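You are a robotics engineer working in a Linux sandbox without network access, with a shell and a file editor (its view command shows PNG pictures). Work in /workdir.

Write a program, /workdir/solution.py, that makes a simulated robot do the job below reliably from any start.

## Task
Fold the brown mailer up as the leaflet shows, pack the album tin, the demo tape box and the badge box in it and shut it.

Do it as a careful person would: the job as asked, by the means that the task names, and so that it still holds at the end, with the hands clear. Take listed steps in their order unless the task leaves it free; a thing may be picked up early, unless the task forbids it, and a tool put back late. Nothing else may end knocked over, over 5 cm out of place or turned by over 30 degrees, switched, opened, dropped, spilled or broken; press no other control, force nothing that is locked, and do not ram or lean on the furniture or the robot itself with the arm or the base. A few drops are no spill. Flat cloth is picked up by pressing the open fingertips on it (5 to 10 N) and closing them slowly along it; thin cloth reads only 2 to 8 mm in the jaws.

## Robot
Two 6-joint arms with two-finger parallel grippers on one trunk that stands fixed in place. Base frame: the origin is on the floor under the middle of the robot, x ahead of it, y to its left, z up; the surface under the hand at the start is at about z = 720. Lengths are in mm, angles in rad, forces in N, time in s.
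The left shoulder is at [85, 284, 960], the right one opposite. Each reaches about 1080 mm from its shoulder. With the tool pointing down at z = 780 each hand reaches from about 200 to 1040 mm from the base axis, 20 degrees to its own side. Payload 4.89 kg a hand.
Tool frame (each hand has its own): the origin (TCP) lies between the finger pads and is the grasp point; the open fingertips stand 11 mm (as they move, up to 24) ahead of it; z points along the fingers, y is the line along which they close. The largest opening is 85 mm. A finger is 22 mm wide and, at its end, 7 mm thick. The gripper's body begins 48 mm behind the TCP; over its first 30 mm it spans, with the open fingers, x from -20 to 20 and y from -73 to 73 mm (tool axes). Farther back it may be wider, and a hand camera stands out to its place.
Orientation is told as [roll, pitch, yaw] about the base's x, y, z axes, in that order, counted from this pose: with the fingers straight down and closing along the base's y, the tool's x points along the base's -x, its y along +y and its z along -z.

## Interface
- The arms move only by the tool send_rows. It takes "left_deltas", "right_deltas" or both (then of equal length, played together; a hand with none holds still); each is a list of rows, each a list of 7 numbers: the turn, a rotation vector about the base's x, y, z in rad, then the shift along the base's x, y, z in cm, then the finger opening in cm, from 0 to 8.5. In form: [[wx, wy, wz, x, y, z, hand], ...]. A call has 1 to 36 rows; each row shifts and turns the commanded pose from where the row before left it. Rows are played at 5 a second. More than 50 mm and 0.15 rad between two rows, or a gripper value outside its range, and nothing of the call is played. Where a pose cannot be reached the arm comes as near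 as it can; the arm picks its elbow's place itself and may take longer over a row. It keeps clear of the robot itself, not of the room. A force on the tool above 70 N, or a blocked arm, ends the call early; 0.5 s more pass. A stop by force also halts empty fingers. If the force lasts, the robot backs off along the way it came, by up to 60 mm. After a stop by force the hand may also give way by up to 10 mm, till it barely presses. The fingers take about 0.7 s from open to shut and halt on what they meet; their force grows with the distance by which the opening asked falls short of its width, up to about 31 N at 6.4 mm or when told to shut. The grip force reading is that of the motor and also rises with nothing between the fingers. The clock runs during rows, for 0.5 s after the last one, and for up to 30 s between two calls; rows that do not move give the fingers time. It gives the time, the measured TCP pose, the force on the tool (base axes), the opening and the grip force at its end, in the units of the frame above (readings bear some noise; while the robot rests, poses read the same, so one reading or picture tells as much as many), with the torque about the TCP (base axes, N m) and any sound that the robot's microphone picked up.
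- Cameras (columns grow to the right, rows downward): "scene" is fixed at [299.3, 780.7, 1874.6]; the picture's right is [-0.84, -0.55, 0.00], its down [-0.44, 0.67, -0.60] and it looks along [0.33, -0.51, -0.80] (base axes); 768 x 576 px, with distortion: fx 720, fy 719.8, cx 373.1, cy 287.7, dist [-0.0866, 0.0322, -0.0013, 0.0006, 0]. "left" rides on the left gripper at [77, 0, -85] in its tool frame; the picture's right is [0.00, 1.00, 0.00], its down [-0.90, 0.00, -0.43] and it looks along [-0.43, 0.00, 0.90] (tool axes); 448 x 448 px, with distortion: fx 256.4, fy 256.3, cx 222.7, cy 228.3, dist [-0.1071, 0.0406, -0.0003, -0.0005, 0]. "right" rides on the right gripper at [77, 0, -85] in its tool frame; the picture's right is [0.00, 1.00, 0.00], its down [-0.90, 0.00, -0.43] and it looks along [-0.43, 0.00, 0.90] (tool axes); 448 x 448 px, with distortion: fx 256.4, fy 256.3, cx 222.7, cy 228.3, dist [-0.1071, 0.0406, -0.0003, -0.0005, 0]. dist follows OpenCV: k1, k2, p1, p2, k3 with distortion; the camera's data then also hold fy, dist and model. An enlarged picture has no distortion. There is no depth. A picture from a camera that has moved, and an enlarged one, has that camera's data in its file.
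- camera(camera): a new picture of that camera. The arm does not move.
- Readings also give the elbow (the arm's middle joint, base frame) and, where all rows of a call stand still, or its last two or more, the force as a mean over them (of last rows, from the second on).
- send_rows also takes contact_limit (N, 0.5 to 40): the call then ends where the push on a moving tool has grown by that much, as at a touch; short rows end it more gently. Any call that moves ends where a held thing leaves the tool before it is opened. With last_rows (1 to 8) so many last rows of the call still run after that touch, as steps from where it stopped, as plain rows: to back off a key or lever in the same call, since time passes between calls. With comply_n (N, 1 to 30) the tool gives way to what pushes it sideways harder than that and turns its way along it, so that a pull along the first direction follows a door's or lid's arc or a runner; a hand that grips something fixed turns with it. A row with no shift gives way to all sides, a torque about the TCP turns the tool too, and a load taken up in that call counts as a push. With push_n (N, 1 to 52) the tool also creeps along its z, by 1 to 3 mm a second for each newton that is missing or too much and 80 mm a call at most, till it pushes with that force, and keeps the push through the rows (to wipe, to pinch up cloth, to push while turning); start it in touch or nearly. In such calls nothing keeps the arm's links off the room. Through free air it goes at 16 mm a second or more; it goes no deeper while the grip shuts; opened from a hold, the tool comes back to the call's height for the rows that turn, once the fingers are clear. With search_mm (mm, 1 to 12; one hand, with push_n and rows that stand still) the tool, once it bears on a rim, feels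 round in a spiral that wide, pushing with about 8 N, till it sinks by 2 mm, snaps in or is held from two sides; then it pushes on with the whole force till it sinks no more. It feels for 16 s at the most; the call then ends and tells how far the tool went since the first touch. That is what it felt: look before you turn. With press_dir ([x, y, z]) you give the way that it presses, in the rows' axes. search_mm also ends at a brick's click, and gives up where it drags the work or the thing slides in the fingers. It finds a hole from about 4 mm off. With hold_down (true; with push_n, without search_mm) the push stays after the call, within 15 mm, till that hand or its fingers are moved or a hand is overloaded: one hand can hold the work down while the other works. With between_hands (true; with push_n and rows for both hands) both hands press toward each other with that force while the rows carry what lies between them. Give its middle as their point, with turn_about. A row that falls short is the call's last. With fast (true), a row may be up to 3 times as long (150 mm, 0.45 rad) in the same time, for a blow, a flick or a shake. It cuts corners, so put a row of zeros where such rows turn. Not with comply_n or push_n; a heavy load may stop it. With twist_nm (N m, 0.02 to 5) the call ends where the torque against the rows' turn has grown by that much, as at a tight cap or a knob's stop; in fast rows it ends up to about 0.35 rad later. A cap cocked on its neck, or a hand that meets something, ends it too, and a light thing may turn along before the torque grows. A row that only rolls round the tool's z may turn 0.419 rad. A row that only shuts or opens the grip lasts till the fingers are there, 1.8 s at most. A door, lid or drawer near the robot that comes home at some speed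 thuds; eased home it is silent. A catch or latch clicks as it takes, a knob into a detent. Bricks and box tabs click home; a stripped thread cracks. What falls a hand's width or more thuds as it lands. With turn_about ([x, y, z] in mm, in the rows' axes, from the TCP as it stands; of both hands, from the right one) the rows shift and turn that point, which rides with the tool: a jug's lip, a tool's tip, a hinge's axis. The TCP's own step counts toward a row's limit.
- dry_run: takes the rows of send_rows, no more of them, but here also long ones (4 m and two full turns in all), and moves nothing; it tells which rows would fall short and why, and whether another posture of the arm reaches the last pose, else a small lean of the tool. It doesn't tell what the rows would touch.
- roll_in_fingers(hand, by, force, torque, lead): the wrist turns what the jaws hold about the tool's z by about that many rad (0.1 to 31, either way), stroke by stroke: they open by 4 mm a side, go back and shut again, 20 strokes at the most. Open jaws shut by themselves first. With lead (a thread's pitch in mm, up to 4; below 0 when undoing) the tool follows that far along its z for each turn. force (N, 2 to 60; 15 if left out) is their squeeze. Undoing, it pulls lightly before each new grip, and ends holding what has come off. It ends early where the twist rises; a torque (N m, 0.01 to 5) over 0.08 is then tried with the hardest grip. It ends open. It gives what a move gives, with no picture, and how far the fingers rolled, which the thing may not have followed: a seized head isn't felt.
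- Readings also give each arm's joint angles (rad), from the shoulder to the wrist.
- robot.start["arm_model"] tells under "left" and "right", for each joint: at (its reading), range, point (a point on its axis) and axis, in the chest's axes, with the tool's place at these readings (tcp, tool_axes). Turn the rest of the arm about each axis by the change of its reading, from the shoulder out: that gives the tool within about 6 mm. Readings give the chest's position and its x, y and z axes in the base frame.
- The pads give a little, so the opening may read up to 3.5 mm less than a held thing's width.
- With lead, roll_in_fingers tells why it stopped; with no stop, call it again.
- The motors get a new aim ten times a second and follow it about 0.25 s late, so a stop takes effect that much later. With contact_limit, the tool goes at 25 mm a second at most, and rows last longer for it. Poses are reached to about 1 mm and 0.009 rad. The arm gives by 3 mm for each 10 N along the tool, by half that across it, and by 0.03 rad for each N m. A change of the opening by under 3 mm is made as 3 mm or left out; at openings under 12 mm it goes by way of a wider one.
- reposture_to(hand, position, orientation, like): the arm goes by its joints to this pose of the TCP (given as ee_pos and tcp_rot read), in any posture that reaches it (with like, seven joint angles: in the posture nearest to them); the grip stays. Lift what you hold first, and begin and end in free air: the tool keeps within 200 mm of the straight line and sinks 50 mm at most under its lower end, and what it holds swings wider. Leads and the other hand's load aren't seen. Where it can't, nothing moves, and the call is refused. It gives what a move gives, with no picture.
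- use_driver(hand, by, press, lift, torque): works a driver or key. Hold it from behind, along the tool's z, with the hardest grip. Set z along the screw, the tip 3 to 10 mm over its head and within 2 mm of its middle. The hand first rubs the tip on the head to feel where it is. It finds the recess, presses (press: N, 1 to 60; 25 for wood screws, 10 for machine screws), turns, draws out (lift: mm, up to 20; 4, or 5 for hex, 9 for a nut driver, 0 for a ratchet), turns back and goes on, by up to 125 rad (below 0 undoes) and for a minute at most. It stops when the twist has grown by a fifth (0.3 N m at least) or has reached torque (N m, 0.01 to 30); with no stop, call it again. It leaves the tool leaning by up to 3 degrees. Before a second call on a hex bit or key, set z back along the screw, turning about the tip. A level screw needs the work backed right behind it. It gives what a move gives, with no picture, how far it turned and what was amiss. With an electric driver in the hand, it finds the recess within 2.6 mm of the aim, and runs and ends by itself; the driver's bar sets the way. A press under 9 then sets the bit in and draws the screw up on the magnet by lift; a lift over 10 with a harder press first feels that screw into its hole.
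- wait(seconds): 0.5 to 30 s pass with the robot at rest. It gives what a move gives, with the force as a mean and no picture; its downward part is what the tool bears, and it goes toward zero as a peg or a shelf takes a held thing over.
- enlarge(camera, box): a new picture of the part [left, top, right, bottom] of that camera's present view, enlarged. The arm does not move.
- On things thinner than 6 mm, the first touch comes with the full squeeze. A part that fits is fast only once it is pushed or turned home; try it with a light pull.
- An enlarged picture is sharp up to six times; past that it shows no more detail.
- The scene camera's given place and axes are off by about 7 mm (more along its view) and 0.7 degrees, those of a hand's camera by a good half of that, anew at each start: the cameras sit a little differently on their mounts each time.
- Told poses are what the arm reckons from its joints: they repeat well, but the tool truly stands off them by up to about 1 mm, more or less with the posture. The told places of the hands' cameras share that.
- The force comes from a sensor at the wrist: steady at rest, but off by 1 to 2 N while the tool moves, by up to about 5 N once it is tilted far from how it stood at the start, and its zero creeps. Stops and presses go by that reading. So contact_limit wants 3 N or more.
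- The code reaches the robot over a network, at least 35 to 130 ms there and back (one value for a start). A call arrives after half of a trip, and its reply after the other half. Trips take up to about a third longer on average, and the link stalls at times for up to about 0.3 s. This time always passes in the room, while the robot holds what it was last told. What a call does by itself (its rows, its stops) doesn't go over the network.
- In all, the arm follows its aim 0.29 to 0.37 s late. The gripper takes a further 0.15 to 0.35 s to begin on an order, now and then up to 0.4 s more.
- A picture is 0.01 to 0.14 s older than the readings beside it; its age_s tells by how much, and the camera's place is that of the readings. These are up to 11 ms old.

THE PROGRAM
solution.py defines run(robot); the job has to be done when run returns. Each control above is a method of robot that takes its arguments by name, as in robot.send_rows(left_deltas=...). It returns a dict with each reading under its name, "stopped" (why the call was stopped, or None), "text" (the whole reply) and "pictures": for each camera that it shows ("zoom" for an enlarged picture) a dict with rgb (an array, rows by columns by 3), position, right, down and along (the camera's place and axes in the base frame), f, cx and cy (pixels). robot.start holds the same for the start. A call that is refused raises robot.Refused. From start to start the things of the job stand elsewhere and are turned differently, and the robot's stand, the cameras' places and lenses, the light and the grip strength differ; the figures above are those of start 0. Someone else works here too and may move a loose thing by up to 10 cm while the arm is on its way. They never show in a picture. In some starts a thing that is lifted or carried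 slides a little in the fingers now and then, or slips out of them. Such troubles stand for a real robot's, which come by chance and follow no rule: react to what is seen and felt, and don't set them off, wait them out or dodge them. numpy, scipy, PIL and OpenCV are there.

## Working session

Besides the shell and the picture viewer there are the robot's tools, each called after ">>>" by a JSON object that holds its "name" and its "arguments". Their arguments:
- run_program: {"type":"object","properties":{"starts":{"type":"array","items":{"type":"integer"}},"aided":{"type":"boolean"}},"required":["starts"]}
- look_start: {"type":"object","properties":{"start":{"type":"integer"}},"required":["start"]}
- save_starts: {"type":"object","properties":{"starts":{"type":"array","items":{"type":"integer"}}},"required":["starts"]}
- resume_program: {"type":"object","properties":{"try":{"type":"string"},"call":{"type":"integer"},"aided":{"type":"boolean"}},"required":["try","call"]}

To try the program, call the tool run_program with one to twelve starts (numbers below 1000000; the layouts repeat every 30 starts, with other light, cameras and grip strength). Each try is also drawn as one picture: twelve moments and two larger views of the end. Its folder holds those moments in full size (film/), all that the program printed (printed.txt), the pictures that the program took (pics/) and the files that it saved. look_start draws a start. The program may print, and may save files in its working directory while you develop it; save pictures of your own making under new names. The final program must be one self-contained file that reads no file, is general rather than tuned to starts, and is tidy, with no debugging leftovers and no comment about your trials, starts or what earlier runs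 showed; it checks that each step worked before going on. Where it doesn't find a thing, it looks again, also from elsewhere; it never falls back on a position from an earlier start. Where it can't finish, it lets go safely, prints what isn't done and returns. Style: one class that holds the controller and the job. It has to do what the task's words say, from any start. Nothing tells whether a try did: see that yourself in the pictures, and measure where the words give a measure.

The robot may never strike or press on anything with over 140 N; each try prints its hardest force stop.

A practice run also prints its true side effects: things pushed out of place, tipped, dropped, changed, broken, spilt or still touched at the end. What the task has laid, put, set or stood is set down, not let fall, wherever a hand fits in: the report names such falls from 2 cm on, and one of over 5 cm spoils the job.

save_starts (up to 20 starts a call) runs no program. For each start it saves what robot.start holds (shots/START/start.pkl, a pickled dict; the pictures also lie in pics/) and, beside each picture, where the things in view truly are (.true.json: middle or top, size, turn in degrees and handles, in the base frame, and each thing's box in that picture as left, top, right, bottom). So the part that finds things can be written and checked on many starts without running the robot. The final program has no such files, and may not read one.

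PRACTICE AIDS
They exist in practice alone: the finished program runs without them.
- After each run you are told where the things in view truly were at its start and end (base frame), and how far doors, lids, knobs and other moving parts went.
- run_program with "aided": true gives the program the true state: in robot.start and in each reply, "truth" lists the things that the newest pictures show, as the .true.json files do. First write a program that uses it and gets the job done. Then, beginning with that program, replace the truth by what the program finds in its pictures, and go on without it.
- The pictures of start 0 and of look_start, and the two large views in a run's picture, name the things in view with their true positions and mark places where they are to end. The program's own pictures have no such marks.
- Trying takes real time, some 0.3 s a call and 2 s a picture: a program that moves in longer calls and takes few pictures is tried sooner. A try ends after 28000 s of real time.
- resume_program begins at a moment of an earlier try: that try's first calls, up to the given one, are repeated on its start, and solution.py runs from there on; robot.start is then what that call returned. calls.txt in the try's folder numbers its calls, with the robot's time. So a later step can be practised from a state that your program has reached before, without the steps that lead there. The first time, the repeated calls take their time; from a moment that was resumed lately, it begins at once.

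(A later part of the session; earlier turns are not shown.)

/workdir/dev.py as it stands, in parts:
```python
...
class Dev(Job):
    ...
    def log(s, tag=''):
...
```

>>> {"name": "run_program", "arguments": {"starts": [2,4,5,1], "aided": true}}

```text
start 2: the program ran to its end; ended at 250 s after 115 calls; force stops 0; side effects: band box right side is still touched; band box right inner is still touched; band box front is still touched; picture: runs/041_start2/film.png
truly, at the start (base frame, mm): brown mailer middle [718.0, 122.0, 721.0], turned -77.0 degrees; album tin middle [668.0, -172.0, 728.0], turned 34.0 degrees; brown mailer inside top [722.0, 123.0, 723.0], turned -77.0 degrees; demo tape box middle [915.0, -23.0, 728.0], turned 175.0 degrees; badge box middle [886.0, -139.0, 728.0], turned 17.0 degrees; brown mailer left front ear middle [598.0, 216.0, 721.0], turned to -0.0 degrees (shut 90.0, open 0.0); brown mailer front wall middle [622.0, 101.0, 721.0], turned to 0.0 degrees (shut 90.0, open 0.0); brown mailer left outer wall middle [690.0, 249.0, 721.0], turned to 0.0 degrees (shut 90.0, open 0.0); red-dot key middle [728.0, -255.0, 730.0], turned -87.0 degrees; brown mailer left wall top middle [681.0, 288.0, 721.0], turned to 0.0 degrees (shut 90.0, open 0.0); brown mailer left inner wall middle [672.0, 326.0, 721.0], turned to 0.0 degrees (shut 90.0, open 0.0); brown mailer right front ear middle [649.0, -14.0, 721.0], turned to -0.0 degrees (shut 90.0, open 0.0); black-dot key middle [723.0, -320.0, 730.0], turned -92.0 degrees; sharp key middle [693.0, -400.0, 736.0], turned -87.0 degrees; brown mailer right inner wall middle [763.0, -82.0, 721.0], turned to 0.0 degrees (shut 90.0, open 0.0); brown mailer right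 wall top middle [755.0, -44.0, 721.0], turned to 0.0 degrees (shut 90.0, open 0.0)
truly, at the end (base frame, mm): brown mailer middle [626.0, 232.0, 791.0], turned -87.0 degrees; brown mailer inside top [630.0, 232.0, 788.0], turned -87.0 degrees; demo tape box middle [915.0, -23.0, 728.0], turned 175.0 degrees; badge box middle [886.0, -139.0, 728.0], turned 17.0 degrees; brown mailer right front ear middle [642.0, 149.0, 856.0], turned to 89.2 degrees (shut 90.0, open 0.0); brown mailer right inner wall middle [672.0, 170.0, 825.0], turned to 98.4 degrees (shut 90.0, open 0.0); brown mailer right wall top middle [695.0, 147.0, 841.0], turned to 43.5 degrees (shut 90.0, open 0.0); brown mailer right outer wall middle [662.0, 142.0, 820.0], turned to 88.6 degrees (shut 90.0, open 0.0); brown mailer right back ear middle [686.0, 143.0, 787.0], turned to 89.2 degrees (shut 90.0, open 0.0); brown mailer front wall middle [620.0, 240.0, 867.0], turned to 78.7 degrees (shut 90.0, open 0.0); brown mailer back wall middle [693.0, 231.0, 752.0], turned to 78.7 degrees (shut 90.0, open 0.0); brown mailer right lid wing middle [792.0, 128.0, 780.0], turned to -0.1 degrees (shut 90.0, open 0.0); brown mailer left front ear middle [607.0, 355.0, 860.0], turned to -18.8 degrees (shut 90.0, open 0.0); brown mailer lid middle [787.0, 237.0, 768.0], turned to -16.8 degrees (shut 90.0, open 0.0); brown mailer left lid wing middle [782.0, 346.0, 757.0], turned to 0.2 degrees (shut 90.0, open 0.0); brown mailer left wall top middle [620.0, 401.0, 773.0], turned to 0.9 degrees (shut 90.0, open 0.0)
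truly, parts that move: brown mailer left front ear turns from 90 (shut) to 0 (open) degrees: -0 at the start, -41.3 to -0 on the way, -18.8 at the end; brown mailer front wall turns from 90 (shut) to 0 (open) degrees: 0 at the start, 0 to 149.5 on the way, 78.7 at the end; brown mailer left outer wall turns from 90 (shut) to 0 (open) degrees: 0 at the start, 0 to 2.4 on the way, 2.4 at the end; brown mailer left wall top turns from 90 (shut) to 0 (open) degrees: 0 at the start, 0 to 8 on the way, 0.9 at the end; brown mailer left inner wall turns from 90 (shut) to 0 (open) degrees: 0 at the start, 0 to 0 on the way, 0 at the end; brown mailer right front ear turns from 90 (shut) to 0 (open) degrees: -0 at the start, -41.3 to 157.3 on the way, 89.2 at the end; brown mailer right inner wall turns from 90 (shut) to 0 (open) degrees: 0 at the start, 0 to 122 on the way, 98.4 at the end; brown mailer right wall top turns from 90 (shut) to 0 (open) degrees: 0 at the start, 0 to 62.4 on the way, 43.5 at the end
Stopped: the right wall's tabs do not click home. Not done: the side walls, packing, the lid's flap and wings, shutting the lid.

start 4: the program ran to its end; ended at 274 s after 128 calls; force stops 0; side effects: band box right side is still touched; band box right inner is still touched; picture: runs/041_start4/film.png
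truly, at the start (base frame, mm): brown mailer middle [765.0, 160.0, 721.0], turned -5.0 degrees; album tin middle [691.0, -99.0, 728.0], turned 98.0 degrees; brown mailer inside top [766.0, 164.0, 723.0], turned -5.0 degrees; demo tape box middle [591.0, -99.0, 728.0], turned 79.0 degrees; badge box middle [718.0, -232.0, 728.0], turned -16.0 degrees; brown mailer left lid wing middle [675.0, 364.0, 721.0], turned to 0.0 degrees (shut 90.0, open 0.0); brown mailer left back ear middle [658.0, 267.0, 721.0], turned to 0.0 degrees (shut 90.0, open 0.0); red-dot key middle [678.0, -305.0, 730.0], turned -87.0 degrees; black-dot key middle [673.0, -370.0, 730.0], turned -92.0 degrees; brown mailer lid middle [784.0, 354.0, 721.0], turned to -0.0 degrees (shut 90.0, open 0.0); brown mailer back wall middle [775.0, 258.0, 721.0], turned to -0.0 degrees (shut 90.0, open 0.0); purple-dot key middle [848.0, -305.0, 730.0], turned -88.0 degrees; brown mailer tuck flap middle [793.0, 446.0, 721.0], turned to -0.0 degrees (shut 90.0, open 0.0); yellow-dot key middle [848.0, -370.0, 730.0], turned -93.0 degrees; sharp key middle [643.0, -450.0, 736.0], turned -87.0 degrees; brown mailer left outer wall middle [636.0, 172.0, 721.0], turned to -0.0 degrees (shut 90.0, open 0.0)
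truly, at the end (base frame, mm): brown mailer middle [594.0, 237.0, 791.0], turned -87.0 degrees; album tin middle [691.0, -99.0, 728.0], turned 98.0 degrees; brown mailer inside top [597.0, 237.0, 789.0], turned -87.0 degrees; demo tape box middle [591.0, -99.0, 728.0], turned 79.0 degrees; brown mailer right front ear middle [614.0, 153.0, 856.0], turned to 89.2 degrees (shut 90.0, open 0.0); brown mailer right wall top middle [665.0, 152.0, 837.0], turned to 42.8 degrees (shut 90.0, open 0.0); brown mailer right inner wall middle [643.0, 176.0, 823.0], turned to 96.1 degrees (shut 90.0, open 0.0); brown mailer right outer wall middle [631.0, 147.0, 818.0], turned to 88.5 degrees (shut 90.0, open 0.0); brown mailer right back ear middle [654.0, 148.0, 783.0], turned to 89.1 degrees (shut 90.0, open 0.0); brown mailer front wall middle [592.0, 244.0, 868.0], turned to 78.3 degrees (shut 90.0, open 0.0); brown mailer back wall middle [658.0, 236.0, 748.0], turned to 78.1 degrees (shut 90.0, open 0.0); brown mailer right lid wing middle [759.0, 133.0, 770.0], turned to -1.0 degrees (shut 90.0, open 0.0); brown mailer left front ear middle [579.0, 360.0, 863.0], turned to -18.7 degrees (shut 90.0, open 0.0); brown mailer lid middle [753.0, 242.0, 759.0], turned to -15.3 degrees (shut 90.0, open 0.0); brown mailer left lid wing middle [747.0, 351.0, 748.0], turned to 0.1 degrees (shut 90.0, open 0.0); brown mailer left wall top middle [587.0, 406.0, 775.0], turned to 1.2 degrees (shut 90.0, open 0.0)
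truly, parts that move: brown mailer left lid wing turns from 90 (shut) to 0 (open) degrees: 0 at the start, -0.5 to 0.8 on the way, 0.1 at the end; brown mailer left back ear turns from 90 (shut) to 0 (open) degrees: 0 at the start, -3.1 to 0 on the way, -1 at the end; brown mailer lid turns from 90 (shut) to 0 (open) degrees: -0 at the start, -38.1 to 1.2 on the way, -15.3 at the end; brown mailer back wall turns from 90 (shut) to 0 (open) degrees: -0 at the start, -0.2 to 138.1 on the way, 78.1 at the end; brown mailer tuck flap turns from 90 (shut) to 0 (open) degrees: -0 at the start, -0 to -0 on the way, -0 at the end; brown mailer left outer wall turns from 90 (shut) to 0 (open) degrees: -0 at the start, -0 to 2.4 on the way, 2.4 at the end; brown mailer left wall top turns from 90 (shut) to 0 (open) degrees: 0 at the start, 0 to 6.8 on the way, 1.2 at the end; brown mailer left inner wall turns from 90 (shut) to 0 (open) degrees: 0 at the start, 0 to 0 on the way, 0 at the end
Stopped: the right wall's tabs do not click home. Not done: the side walls, packing, the lid's flap and wings, shutting the lid.

start 5: the program ran to its end; ended at 240 s after 114 calls; force stops 0; side effects: band box right side is still touched; band box right inner is still touched; band box front is still touched; picture: runs/041_start5/film.png
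truly, at the start (base frame, mm): brown mailer middle [655.0, 257.0, 721.0], turned -76.0 degrees; album tin middle [661.0, -116.0, 728.0], turned -106.0 degrees; brown mailer inside top [659.0, 258.0, 723.0], turned -76.0 degrees; demo tape box middle [912.0, -58.0, 728.0], turned 14.0 degrees; badge box middle [881.0, 108.0, 728.0], turned 65.0 degrees; red-dot key middle [678.0, -205.0, 730.0], turned -87.0 degrees; brown mailer left inner wall middle [603.0, 460.0, 721.0], turned to 0.0 degrees (shut 90.0, open 0.0); brown mailer left wall top middle [612.0, 422.0, 721.0], turned to 0.0 degrees (shut 90.0, open 0.0); black-dot key middle [673.0, -270.0, 730.0], turned -92.0 degrees; brown mailer left outer wall middle [622.0, 383.0, 721.0], turned to 0.0 degrees (shut 90.0, open 0.0); brown mailer right inner wall middle [707.0, 55.0, 721.0], turned to 0.0 degrees (shut 90.0, open 0.0); brown mailer left back ear middle [719.0, 395.0, 721.0], turned to 0.0 degrees (shut 90.0, open 0.0); brown mailer right front ear middle [591.0, 119.0, 721.0], turned to -0.0 degrees (shut 90.0, open 0.0); brown mailer right wall top middle [697.0, 93.0, 721.0], turned to 0.0 degrees (shut 90.0, open 0.0); brown mailer left front ear middle [532.0, 347.0, 721.0], turned to -0.0 degrees (shut 90.0, open 0.0); brown mailer right outer wall middle [687.0, 131.0, 721.0], turned to 0.0 degrees (shut 90.0, open 0.0)
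truly, at the end (base frame, mm): brown mailer middle [606.0, 286.0, 790.0], turned -87.0 degrees; album tin middle [661.0, -116.0, 728.0], turned -106.0 degrees; brown mailer inside top [610.0, 285.0, 787.0], turned -87.0 degrees; demo tape box middle [912.0, -58.0, 728.0], turned 14.0 degrees; badge box middle [881.0, 108.0, 728.0], turned 65.0 degrees; brown mailer right front ear middle [622.0, 202.0, 855.0], turned to 89.2 degrees (shut 90.0, open 0.0); brown mailer right inner wall middle [652.0, 223.0, 823.0], turned to 98.8 degrees (shut 90.0, open 0.0); brown mailer right wall top middle [675.0, 201.0, 839.0], turned to 42.5 degrees (shut 90.0, open 0.0); brown mailer right outer wall middle [642.0, 195.0, 819.0], turned to 88.7 degrees (shut 90.0, open 0.0); brown mailer right back ear middle [666.0, 197.0, 785.0], turned to 89.2 degrees (shut 90.0, open 0.0); brown mailer front wall middle [600.0, 293.0, 867.0], turned to 78.2 degrees (shut 90.0, open 0.0); brown mailer back wall middle [673.0, 284.0, 750.0], turned to 78.1 degrees (shut 90.0, open 0.0); brown mailer right lid wing middle [772.0, 182.0, 777.0], turned to -0.5 degrees (shut 90.0, open 0.0); brown mailer left front ear middle [588.0, 409.0, 859.0], turned to -15.3 degrees (shut 90.0, open 0.0); brown mailer lid middle [767.0, 291.0, 766.0], turned to -16.8 degrees (shut 90.0, open 0.0); brown mailer left lid wing middle [762.0, 399.0, 754.0], turned to 0.1 degrees (shut 90.0, open 0.0)
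truly, parts that move: brown mailer left inner wall turns from 90 (shut) to 0 (open) degrees: 0 at the start, 0 to 0 on the way, 0 at the end; brown mailer left wall top turns from 90 (shut) to 0 (open) degrees: 0 at the start, 0 to 7.3 on the way, 7.3 at the end; brown mailer left outer wall turns from 90 (shut) to 0 (open) degrees: 0 at the start, 0 to 2.4 on the way, 2.4 at the end; brown mailer right inner wall turns from 90 (shut) to 0 (open) degrees: 0 at the start, 0 to 121.9 on the way, 98.8 at the end; brown mailer left back ear turns from 90 (shut) to 0 (open) degrees: 0 at the start, -4.6 to 0.1 on the way, -0.8 at the end; brown mailer right front ear turns from 90 (shut) to 0 (open) degrees: -0 at the start, -33.2 to 158.7 on the way, 89.2 at the end; brown mailer right wall top turns from 90 (shut) to 0 (open) degrees: 0 at the start, 0 to 60.9 on the way, 42.5 at the end; brown mailer left front ear turns from 90 (shut) to 0 (open) degrees: -0 at the start, -33.2 to -0 on the way, -15.3 at the end
Stopped: the right wall's tabs do not click home. Not done: the side walls, packing, the lid's flap and wings, shutting the lid.

start 1: the program ran to its end; ended at 242 s after 114 calls; force stops 0; side effects: band box right side is still touched; band box right inner is still touched; band box front is still touched; picture: runs/041_start1/film.png
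truly, at the start (base frame, mm): brown mailer middle [702.0, 146.0, 721.0], turned -74.0 degrees; album tin middle [628.0, -320.0, 728.0], turned 76.0 degrees; brown mailer inside top [706.0, 147.0, 723.0], turned -74.0 degrees; demo tape box middle [833.0, -222.0, 728.0], turned 51.0 degrees; badge box middle [653.0, -194.0, 728.0], turned 57.0 degrees; brown mailer left front ear middle [577.0, 232.0, 721.0], turned to -0.0 degrees (shut 90.0, open 0.0); red-dot key middle [678.0, -405.0, 730.0], turned -87.0 degrees; brown mailer front wall middle [608.0, 118.0, 721.0], turned to 0.0 degrees (shut 90.0, open 0.0); black-dot key middle [673.0, -470.0, 730.0], turned -92.0 degrees; brown mailer left outer wall middle [666.0, 270.0, 721.0], turned to 0.0 degrees (shut 90.0, open 0.0); brown mailer left wall top middle [655.0, 309.0, 721.0], turned to 0.0 degrees (shut 90.0, open 0.0); brown mailer left inner wall middle [644.0, 346.0, 721.0], turned to 0.0 degrees (shut 90.0, open 0.0); purple-dot key middle [848.0, -405.0, 730.0], turned -88.0 degrees; sharp key middle [643.0, -550.0, 736.0], turned -87.0 degrees; yellow-dot key middle [848.0, -470.0, 730.0], turned -93.0 degrees; brown mailer right front ear middle [642.0, 6.0, 721.0], turned to -0.0 degrees (shut 90.0, open 0.0)
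truly, at the end (base frame, mm): brown mailer middle [610.0, 235.0, 790.0], turned -86.0 degrees; brown mailer inside top [613.0, 235.0, 788.0], turned -86.0 degrees; demo tape box middle [833.0, -222.0, 728.0], turned 51.0 degrees; brown mailer right front ear middle [624.0, 153.0, 857.0], turned to 89.3 degrees (shut 90.0, open 0.0); brown mailer right inner wall middle [654.0, 173.0, 827.0], turned to 100.7 degrees (shut 90.0, open 0.0); brown mailer right wall top middle [677.0, 154.0, 846.0], turned to 44.3 degrees (shut 90.0, open 0.0); brown mailer right outer wall middle [646.0, 147.0, 823.0], turned to 89.0 degrees (shut 90.0, open 0.0); brown mailer right back ear middle [673.0, 149.0, 791.0], turned to 89.3 degrees (shut 90.0, open 0.0); brown mailer front wall middle [597.0, 243.0, 866.0], turned to 78.5 degrees (shut 90.0, open 0.0); brown mailer back wall middle [680.0, 236.0, 756.0], turned to 78.5 degrees (shut 90.0, open 0.0); brown mailer right lid wing middle [780.0, 138.0, 792.0], turned to 0.0 degrees (shut 90.0, open 0.0); brown mailer left front ear middle [581.0, 358.0, 856.0], turned to -17.0 degrees (shut 90.0, open 0.0); brown mailer lid middle [771.0, 246.0, 779.0], turned to -17.6 degrees (shut 90.0, open 0.0); brown mailer left lid wing middle [763.0, 354.0, 766.0], turned to 0.3 degrees (shut 90.0, open 0.0); brown mailer left wall top middle [598.0, 403.0, 770.0], turned to 0.0 degrees (shut 90.0, open 0.0); brown mailer left outer wall middle [600.0, 364.0, 774.0], turned to 0.9 degrees (shut 90.0, open 0.0)
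truly, parts that move: brown mailer left front ear turns from 90 (shut) to 0 (open) degrees: -0 at the start, -38 to -0 on the way, -17 at the end; brown mailer front wall turns from 90 (shut) to 0 (open) degrees: 0 at the start, 0 to 148.3 on the way, 78.5 at the end; brown mailer left outer wall turns from 90 (shut) to 0 (open) degrees: 0 at the start, 0 to 1.9 on the way, 0.9 at the end; brown mailer left wall top turns from 90 (shut) to 0 (open) degrees: 0 at the start, 0 to 0 on the way, 0 at the end; brown mailer left inner wall turns from 90 (shut) to 0 (open) degrees: 0 at the start, 0 to 0 on the way, 0 at the end; brown mailer right front ear turns from 90 (shut) to 0 (open) degrees: -0 at the start, -38 to 161.8 on the way, 89.3 at the end; brown mailer left back ear turns from 90 (shut) to 0 (open) degrees: 0 at the start, -5.1 to 0 on the way, -0.7 at the end; brown mailer back wall turns from 90 (shut) to 0 (open) degrees: -0 at the start, -0.5 to 140.1 on the way, 78.5 at the end
Stopped: the right wall's tabs do not click home. Not done: the side walls, packing, the lid's flap and wings, shutting the lid.
```

```bash
cd /workdir; cat > lg.sh <<'E'
# usage: sh lg.sh RUN START [from-pattern]
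sed -E 's/ (album|demo |badge)\[[^ ]*//g; s/STOP stopped in row ([0-9]+) \((.).*hand\): (.{30}).*/STOP \1 \2 \3/' runs/$1_start$2/log.txt | cut -c1-190 | sed -n "/${3:-.}/,\$p"
E
sh lg.sh 041 2; echo; sh lg.sh 041 4 | grep -E "slid|front|back|see.*\]/\[[0-9]*\] " | tail -12; echo; sed -E 's/ (album|demo |badge)\[[^ ]*//g' runs/036_start0/log.txt | head -24 | cut -c1-170
```

```text
   see #4 [722. 120.] [341]/[433] err[-3.0,-3.4] 0.6
   see #21 [718. 121.] [256, 309, 256, 237, 319]/[338, 450, 343, 292, 367] [ 0.1 -0.6  0.8 -1.3 -4.8  4.4  0.5 -0.2  0.8  3.2  1.6 -1.4] err[-0.5,0.4] -0.3
   STOP 11 r the force on the tool changed 
#27 edge 598 t63 Lerr2 M[-0,0,1],-77,0
   see #31 [718. 122.] [303]/[452] err[-0.1,0.2] -0.3
   see #37 [717. 123.] [79, 82]/[144, 145] err[1.6,0.6] 0.4
#39 caged t88 LF[-2,2,4] Lerr4 RF[2,-1,2] M[2,1,1],-77,0
#40 slid t94 LF[3,0,6] Lerr3 RF[2,1,2] M[4,3,2],-90,0
   see #45 [668. 250.] [289]/[444] err[-0.6,0.4] -0.8
#49 pressed t117 LF[1,-4,21] M[-1,0,1],-90,0
   see #51 [664. 251.] [154]/[178] err[0.3,4.2] -0.7
   STOP 15 r the force on the tool changed 
#55 front t129 LF[4,2,20] Lerr2 RF[-1,-3,4] M[-1,2,1],-90,0 F=150 rfe=-41 lfe=-41
#56 rest t131 LF[2,3,21] Lerr2 RF[-1,3,0] Rerr3 M[-1,2,1],-90,0 rfe=-19 F=81 lfe=-19
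#58 pinch right 3.2 27.0 t136 LF[2,3,19] Lerr2 Rerr2 M[0,2,1],-90,0 F=84
#61 rolled t145 LF[-1,-2,-2] Lerr9 Rerr3 M[11,3,56],-90,22 Ro=10 Rt=5 Ri=4 rbe=1
#63 pinch left 2.7 26.4 t148 Lerr9 RF[-3,-0,1] Rerr2 M[11,2,54],-89,21 F=82 lid=2
#64 back t154 LF[2,-2,18] Lerr3 Lw3.6 RF[-1,-0,3] Rerr2 M[-1,2,2],-89,1 F=84 lid=-40 rw=1 lbe=-5 B=140 Ro=-2
#68 pinch left 2.7 26.5 t160 Lerr9 Rerr3 M[-1,2,2],-89,0 lid=-12 Ro=-0 B=94 rbe=-1 Rt=1 lbe=-1
   STOP 3 l the force on the tool changed 
#71 level t163 Rerr3 M[-1,2,2],-89,0 F=81
#73 ear t172 LF[-3,-1,-1] Rerr3 M[-1,0,2],-89,0 rbe=172 B=91 lid=-9 rw=-1 Ri=1
#74 ear rest t174 LF[-0,-2,-2] Rerr3 M[-1,-1,2],-89,0 rbe=89
#75 ear t179 Rerr3 M[-1,-3,2],-90,0 rfe=157 F=75
#76 ear rest t181 RF[-3,-1,1] Rerr3 M[-1,-3,2],-89,0 rfe=82
#77 front rest t184 Rerr4 M[-1,-1,2],-89,0 lid=-10 F=81 B=92
#82 under t193 LF[2,-2,5] Lerr2 RF[-3,-0,2] Rerr3 M[-7,-1,37],-89,13
#84 opened t197 RF[-3,-1,2] Rerr2 M[-2,-2,2],-90,0 Ri=5 Rt=5 Ro=63 lid=-10 rfe=83
   STOP 28 r the held thing left the tool; 
#86 bend 150 t206 LF[-1,-1,-2] M[-1,-3,2],-89,0 Ri=95 Ro=89 Rt=54 rfe=89 B=90 F=80
#87 bend 160 t208 M[-2,-3,2],-90,0 Ri=106
#88 bend 170 t210 LF[-1,-2,-2] M[-1,-3,2],-89,0 Ri=114 F=80
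#89 bend 180 t212 RF[0,-0,-4] M[0,-4,3],-89,1 Ri=122 Ro=90 rbe=90 Rt=56 lid=-8
#90 pinch right 9.5 24.2 t213 LF[1,-3,2] RF[-1,0,-5] Rerr2 Rw9.5 M[0,-5,3],-89,1 Rt=58 F=82
#94 palm t219 LF[0,-1,-3] RF[4,-9,28] Rerr16 Rw9.2 M[-1,-3,2],-89,0 Ri=120 Rt=60
   STOP 5 r the force on the tool changed 
#96 palm open t223 LF[-0,-2,-3] M[0,-3,1],-89,0 Ri=116 Rt=61
#97 seated t225 LF[1,-3,-2] Rerr2 M[1,-3,2],-89,0 Ri=117 Rt=56
#101 palm t229 LF[0,-2,-4] Lerr2 RF[7,-8,27] Rerr14 Rw9.2 M[0,-3,2],-89,0 Ri=120 Rt=60
   STOP 5 r the force on the tool changed 
#103 palm open t233 LF[1,-2,-3] M[0,-3,1],-89,0 Ri=114 Rt=62 F=82
#104 seated t234 LF[1,-3,-2] Lerr2 M[2,-3,2],-89,0 Ri=117 Rt=56
#108 palm t240 LF[1,-2,-3] Lerr2 RF[4,-8,27] Rerr14 Rw9.2 M[0,-3,2],-89,0 Ri=120 Rt=60
   STOP 5 r the force on the tool changed 
#110 palm open t244 LF[1,-3,-2] M[0,-2,1],-89,0 Ri=115 Rt=62
#111 seated t245 LF[2,-2,-1] Lerr2 M[2,-3,2],-89,0 Ri=116 Rt=56

   see #4 [764. 160.] [348]/[414] err[1.1,-0.4] -0.3
   see #31 [766. 161.] [338]/[421] err[-0.4,-1.0] 0.1
#40 slid t93 Lerr3 M[2,0,2],-36,0
   see #45 [639. 255.] [252]/[392] err[-0.3,-1.0] -0.2
#54 slid t125 LF[-1,-2,2] Lerr2 RF[2,1,3] M[0,2,1],-88,0
   see #59 [638. 256.] [321]/[450] err[0.7,-0.3] -0.2
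   see #65 [636. 255.] [143]/[166] err[-0.2,1.6] -0.2
#69 front t159 LF[-1,-1,20] Lerr2 RF[1,-6,3] M[1,3,1],-88,0 F=150 rfe=-44 lfe=-44
#78 back t184 LF[3,2,11] Lerr5 Lw3.7 RF[2,-2,2] M[1,1,3],-87,1 F=84 lid=-38 lbe=-3 rw=1 B=138 Ro=-2
#91 front rest t214 LF[2,2,-1] Rerr3 M[-0,1,2],-88,0 lid=-9 F=81 B=91

#77 palm t168 RF[6,-8,30] Rerr15 Rw9.2 M[-0,-1,1],-87,0 Ri=106 Rt=74 F=87
   STOP stopped in row 5 (right hand): the force on the tool changed by as much as was asked; the commanded pose now lies on the row's line, as far along as t
   | heard: click, click
#79 palm open t172 RF[0,-1,3] M[1,-1,1],-87,0 Ri=94 Rt=86 B=89 F=89
#80 seated t173 M[1,-1,1],-87,0
#86 gripped t183 Rw53.0 M[1,-1,1],-87,0
   STOP stopped in row 3 (right hand): the held thing left the tool; the commanded pose is now the measured one
   | heard: thud
#89 lifted [-0.2, -0.5, 0.2] t188 M[1,-1,1],-87,0
#94 gripped t198 Rw52.7 M[1,-1,1],-87,0
#96 lifted [0.2, -0.4, -0.4] t200 Rw52.7 M[1,-1,1],-87,0
   STOP stopped in row 4 (right hand): the force on the tool changed by as much as was asked; the commanded pose now lies on the row's line, as far along as t
#100 set t208 Rw52.7 M[1,-1,1],-87,0
#108 gripped t220 Rw55.1 M[1,-1,1],-87,0
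#110 lifted [-0.6, -0.4, -1.0] t223 Rw55.1 M[1,-1,1],-87,0
   STOP stopped in row 3 (right hand): the force on the tool changed by as much as was asked; the commanded pose now lies on the row's line, as far along as t
#114 set t230 Rw55.1 M[1,-1,1],-87,0
#122 gripped t242 Rw64.9 M[1,-1,1],-87,0
#124 lifted [-0.2, 0.7, -0.8] t245 Rw64.9 M[1,-1,1],-87,0
   STOP stopped in row 4 (right hand): the force on the tool changed by as much as was asked; the commanded pose now lies on the row's line, as far along as t
#128 set t252 Rw64.9 M[1,-1,1],-87,0
#135 gripped t265 Rw45.2 M[1,-1,1],-87,0
#137 lifted [0.3, 0.9, -1.0] t267 Rw45.2 M[1,-1,1],-87,0
   STOP stopped in row 4 (right hand): the force on the tool changed by as much as was asked; the commanded pose now lies on the row's line, as far along as t
```

```bash
cd /workdir; grep -l "click" runs/*/log.txt | tr '\n' ' '; echo; for r in 025 029 030; do echo == $r; sed -E 's/ (album|demo |badge)\[[^ ]*//g' runs/${r}_start0/log.txt | grep -v STOP | head -32 | cut -c1-150; done
```

```text
runs/025_start0/log.txt runs/027_start0/log.txt runs/030_start0/log.txt runs/031_start0/log.txt runs/032_start0/log.txt runs/033_start0/log.txt runs/034_start0/log.txt runs/035_start0/log.txt runs/036_start0/log.txt 
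== 025
#39 under t84 LF[0,-0,3] M[-6,-1,37],-87,13 lid=-8 Ro=-2 lbe=-1 B=90 rfe=82 rbe=89
#41 opened t88 RF[1,-2,-0] M[-0,-2,2],-87,0 Ri=5 Rt=5 Ro=64 rfe=85
#42 bend 150 t96 LF[-3,-0,1] RF[3,-1,0] M[-1,-2,2],-87,0 Ri=58 Ro=89 Rt=91 rfe=89 F=84
#43 bend 160 t97 LF[-3,-1,2] M[-1,-2,2],-88,0 Ri=67 Rt=92
#44 bend 170 t99 Rw22.4 M[-0,-2,2],-87,0 Ri=82 Rt=85
#45 bend 180 t102 M[-0,-2,2],-87,0 Ri=109 Ro=90 Rt=69
#46 shut t103 LF[-0,-1,2] Rw9.9 M[-1,-2,3],-87,1 Rt=70
#49 top t109 M[-0,-1,2],-87,0 Rt=69
t: 109.3
left_ee_pos: [710.8, 340.3, 904.6]
left_tcp_rot: [0.618, 1.326, 2.224]
left_wrist_force: [-0.7, 0.8, -0.6]
left_moment: [-0.09, -0.03, 0.09]
left_width: 2.7
left_finger_force: 25.3
left_joint angles: [-0.442, 0.747, 0.0, 1.449, 1.084, 0.463, 0.56]
left_elbow: [323.9, 536.8, 1271.8]
right_ee_pos: [642.9, 168.2, 821.6]
right_tcp_rot: [-0.003, 0.002, 0.051]
right_wrist_force: [0.8, -0.8, 1.6]
right_moment: [-0.04, 0.12, -0.01]
right_width: 0.0
right_finger_force: 25.1
right_joint angles: [0.628, 0.97, 0.0, 0.956, 1.923, 1.573, 0.576]
right_elbow: [340.1, -208.1, 1200.0]
right joints allow a turn about the tool's z of: [2.443, -3.491]
chest position: [-0.1, -0.1, 960.0]
chest axes: [[1.0, 0.0, 0.0], [0.0, 1.0, 0.0], [0.0, 0.0, 1.0]]
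stopped in row 8 (right hand): the force on the tool changed by as much as was asked; the commanded pose now lies on the row's line, as far along as t
#50 seated t111 M[-0,-1,2],-87,0
#52 side held t114 Rw9.2 M[-0,-1,2],-87,0 Ri=110 Rt=70
#55 ready t120 Rw9.2 M[-0,-1,2],-87,0 Li=1 lid=-11
== 029
#154 squared t333 Lerr24 RF[-3,1,28] Rerr18 Rw77.9 M[-13,37,14],-15,12 tk=10 F=89 Lt=95 Li=84 lw=-25 lid=88 rw=92 Rt=77
#161 forward t355 Lerr25 M[-18,47,2],-19,0 tk=1 lw=-11 lid=55
#162 stop t356 Lerr24 M[-27,47,2],-14,0 Ri=102
#165 bending t358 LF[-1,-2,2] Lerr24 M[-27,48,2],-14,0 lid=62
#166 bent t360 LF[-2,-1,2] Lerr24 M[-28,54,2],-12,0 lid=56
#168 entered t361 LF[-2,-1,2] Lerr24 M[-28,54,2],-12,0
#170 left t362 LF[-2,-1,2] Lerr24 M[-28,54,2],-12,0
#172 lowered t367 LF[0,-2,2] Lerr25 M[-35,61,16],-6,9 lw=-18 tk=-1 lid=78
#173 pressed [596.6, 246.5, 829.3] t369 LF[1,-1,2] Lerr24 M[-39,65,30],-4,18 lw=-23 lid=85
#174 shut t371 Lerr24 M[-38,70,2],-4,0 lw=-11 lid=55
#176 later t382 Lerr24 M[-38,70,2],-4,0
== 030
#77 palm t168 RF[6,-9,31] Rerr15 Rw9.2 M[-0,-1,1],-87,0 Ri=109 Rt=71 F=87
   | heard: click, click
#79 palm open t171 M[1,-1,1],-87,0 Ri=93 Rt=86 B=89 F=89
#80 seated t172 Rerr2 M[1,-1,1],-87,0
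#88 gripped t186 Rw52.7 M[1,-1,1],-87,0
#90 lifted [0.1, -0.3, -1.1] t188 Rw52.7 M[1,-1,1],-87,0
#94 set t196 Rw52.7 M[1,-1,1],-87,0
#102 gripped t209 Rw55.1 M[1,-1,1],-87,0
#104 lifted [0.2, 0.2, -0.9] t211 Rw55.1 M[1,-1,1],-87,0
#108 set t219 Rw55.1 M[1,-1,1],-87,0
#116 gripped t231 RF[-1,-0,3] Rw64.9 M[1,-1,1],-87,0
#118 lifted [-0.3, 0.4, -0.5] t234 Rw64.9 M[1,-1,1],-87,0
#122 set t241 Rw64.9 M[1,-1,1],-87,0
#129 gripped t254 Rw45.2 M[1,-1,1],-87,0
#131 lifted [0.4, 0.0, -1.0] t256 Rw45.2 M[1,-1,1],-87,0
#135 set t266 Rw45.2 M[1,-1,1],-87,0
#138 packed t268 M[1,-1,1],-87,0
#145 flap held t282 LF[-0,-2,4] M[0,8,3],-87,1 tk=16
#147 wing t289 LF[-3,3,3] Lerr2 RF[3,-7,2] Rerr2 M[1,10,8],-87,6 tk=15 rw=172 lid=-4
#148 wing rest t291 LF[-2,-1,4] RF[-1,-2,-2] M[-0,11,1],-87,0 tk=17 lid=-12 rw=91
#155 flap held t306 M[-0,14,1],-87,0 tk=16 lid=-12
#157 wing t312 LF[-4,-5,3] RF[1,2,3] Rerr3 M[1,16,3],-88,2 lw=172 lid=-9
#158 wing rest t314 Lerr2 RF[2,-1,3] Rerr2 M[1,16,1],-87,0 tk=15 lid=-11 lw=90
#159 flap t317 RF[-1,2,10] Rerr7 M[0,20,1],-87,0 tk=111 lid=-27 B=91
#162 flap rest t323 Lerr2 M[-0,19,1],-87,0 tk=55 lid=-11
#166 squared t330 Lerr2 M[-2,2,2],-87,0 lid=1
#172 forward t345 Lerr2 M[10,26,1],-73,0 rw=71 tk=65
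#173 stop t346 M[-26,11,1],-70,0 Ri=95 Rt=85 lw=89
#176 bending t348 Lerr2 M[-26,11,1],-70,0
#177 bent t350 LF[-2,-1,2] Lerr2 M[-26,11,1],-70,0
#179 entered t351 LF[-2,-1,2] Lerr2 M[-26,11,1],-70,0
#181 left t352 LF[-1,-1,2] Lerr2 M[-26,11,1],-70,0
```

```bash
cd /workdir; for k in 4 5 1; do sh lg.sh 041 $k "front t" | grep -E "front|ear t|bend|palm|pinch right" | head -14; echo; done
```

```text
#69 front t159 LF[-1,-1,20] Lerr2 RF[1,-6,3] M[1,3,1],-88,0 F=150 rfe=-44 lfe=-44
#72 pinch right 2.8 16.4 t167 LF[-1,-2,21] Lerr2 Rerr3 M[1,3,1],-88,0 F=84
#87 ear t202 Rerr2 M[-0,-2,2],-88,0 rbe=172 B=89 lid=-7 rw=-1 F=80
#89 ear t209 LF[2,2,-1] Rerr2 M[-1,-3,2],-89,0 rfe=160 F=75 lid=-8 B=90
#91 front rest t214 LF[2,2,-1] Rerr3 M[-0,1,2],-88,0 lid=-9 F=81 B=91
#99 bend 150 t233 Lerr2 RF[1,0,3] M[-3,-2,2],-89,0 Ri=94 Ro=90 Rt=58 rfe=92 F=80
#100 bend 160 t235 RF[1,0,4] Rerr2 M[-2,-2,2],-89,0 Ri=102 Rt=57 rfe=89
#101 bend 170 t237 RF[3,0,-1] Rerr2 Rw22.3 M[-1,-2,3],-88,1 Ri=111 F=81
#102 bend 180 t238 LF[0,1,2] RF[3,0,-3] Rerr3 M[-0,-3,4],-88,2 Ri=120 rbe=90 lid=-7
#103 pinch right 10.5 16.4 t240 LF[1,2,3] RF[2,-0,-4] Rerr3 Rw10.5 M[-0,-4,5],-88,3 Rt=58
#107 palm t245 LF[-0,2,1] RF[9,-8,30] Rerr13 Rw9.3 M[-0,-3,1],-88,0 Ri=120 Rt=60 B=88 F=82
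#109 palm open t248 LF[2,1,-2] RF[1,-1,3] M[1,-3,1],-88,0 Ri=114 Rt=61
#114 palm t255 LF[2,1,-3] RF[7,-7,28] Rerr13 Rw9.3 M[1,-2,2],-88,0 Ri=119 Rt=60
#116 palm open t258 LF[2,2,-2] RF[1,0,3] M[2,-2,1],-88,0 Ri=114 Rt=62

#55 front t123 LF[-1,0,20] Lerr2 RF[1,-5,4] M[-0,1,1],-88,0 F=147 rfe=-33 lfe=-33
#58 pinch right 3.2 23.3 t130 LF[-1,-0,19] Lerr2 Rerr4 M[-0,2,1],-88,0 F=84
#73 ear t166 Rerr3 M[-0,-0,2],-88,0 rbe=172 B=91 lid=-9 rw=-0 Ri=1
#75 ear t172 Rerr3 M[-0,-2,2],-89,0 rfe=159 F=74
#77 front rest t178 Rerr3 M[1,1,2],-89,0 lid=-10 F=80 B=92
#85 bend 150 t196 LF[-2,1,1] RF[1,-1,6] Rerr3 M[-1,-0,2],-89,0 Ri=99 Ro=90 Rt=51 rfe=92 lid=-9 F=79
#86 bend 160 t198 LF[-2,1,1] RF[4,-2,3] Rerr3 Rw26.3 M[-0,-0,2],-89,0 Ri=113 Rt=50 rfe=90
#87 bend 170 t200 Rerr4 Rw24.1 M[2,-1,2],-89,0 Ri=115 F=80
#88 bend 180 t202 RF[1,-1,-4] Rerr4 M[2,-1,3],-89,1 Ri=122 rbe=90 Rt=56 F=81
#89 pinch right 9.7 26.6 t204 LF[-0,0,3] RF[0,-0,-6] Rerr4 Rw9.7 M[1,-2,3],-88,1 Rt=58
#93 palm t210 RF[7,-7,29] Rerr14 Rw9.4 M[2,-1,1],-88,0 Ri=120 Rt=60 lid=-8 B=90 F=82
#95 palm open t214 M[2,-1,1],-88,0 Ri=116
#100 palm t220 LF[-0,0,-3] RF[7,-7,27] Rerr14 Rw9.4 M[1,-1,1],-88,0 Ri=120 Rt=60
#102 palm open t223 M[1,-1,1],-88,0 Ri=116 Rt=61

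#55 front t124 LF[0,-1,20] Lerr2 RF[3,-5,4] M[1,2,1],-88,0 F=148 rfe=-38 lfe=-38
#58 pinch right 3.2 23.8 t132 LF[0,-0,20] Lerr2 Rerr3 M[1,2,1],-88,0 F=84
#73 ear t167 LF[-4,-0,2] RF[4,0,-1] Rerr4 M[1,2,2],-88,0 rbe=171 B=91 lid=-8 rw=-0 Ri=1
#75 ear t174 LF[-2,-1,1] Rerr4 M[1,1,2],-89,0 rfe=162 F=74 B=92
#77 front rest t180 Rerr3 M[2,3,2],-88,0 F=80
#85 bend 150 t199 LF[-5,-2,3] RF[1,1,3] Rerr3 M[-0,-0,2],-89,0 Ri=91 Ro=90 rbe=90 Rt=58 rfe=92
#86 bend 160 t200 LF[-5,-2,3] RF[1,0,2] Rerr3 M[-0,-0,2],-89,0 Ri=102 Rt=56 rfe=89
#87 bend 170 t203 LF[-4,-1,3] Rerr4 M[1,-0,3],-89,1 Ri=112 lid=-9
#88 bend 180 t204 LF[-4,-0,4] RF[3,-1,0] Rerr4 Rw11.5 M[1,-2,5],-89,3 Ri=121 lid=-6
#89 pinch right 9.5 28.2 t206 LF[-4,-1,6] Lerr2 Rerr4 Rw9.5 M[1,-1,5],-88,3 Rt=58 F=82
#93 palm t211 LF[-3,-1,1] RF[8,-8,30] Rerr15 Rw9.2 M[2,-0,2],-89,0 Ri=120 Rt=60 lid=-8
#95 palm open t216 LF[-1,-2,3] RF[-1,-0,2] M[3,-0,1],-88,0 Ri=115
#100 palm t222 LF[-2,-0,2] RF[7,-7,29] Rerr15 Rw9.2 M[2,-0,2],-88,0 Ri=120 Rt=60
#102 palm open t226 LF[-0,-1,3] M[3,-0,1],-88,0 Ri=113 Rt=62
```

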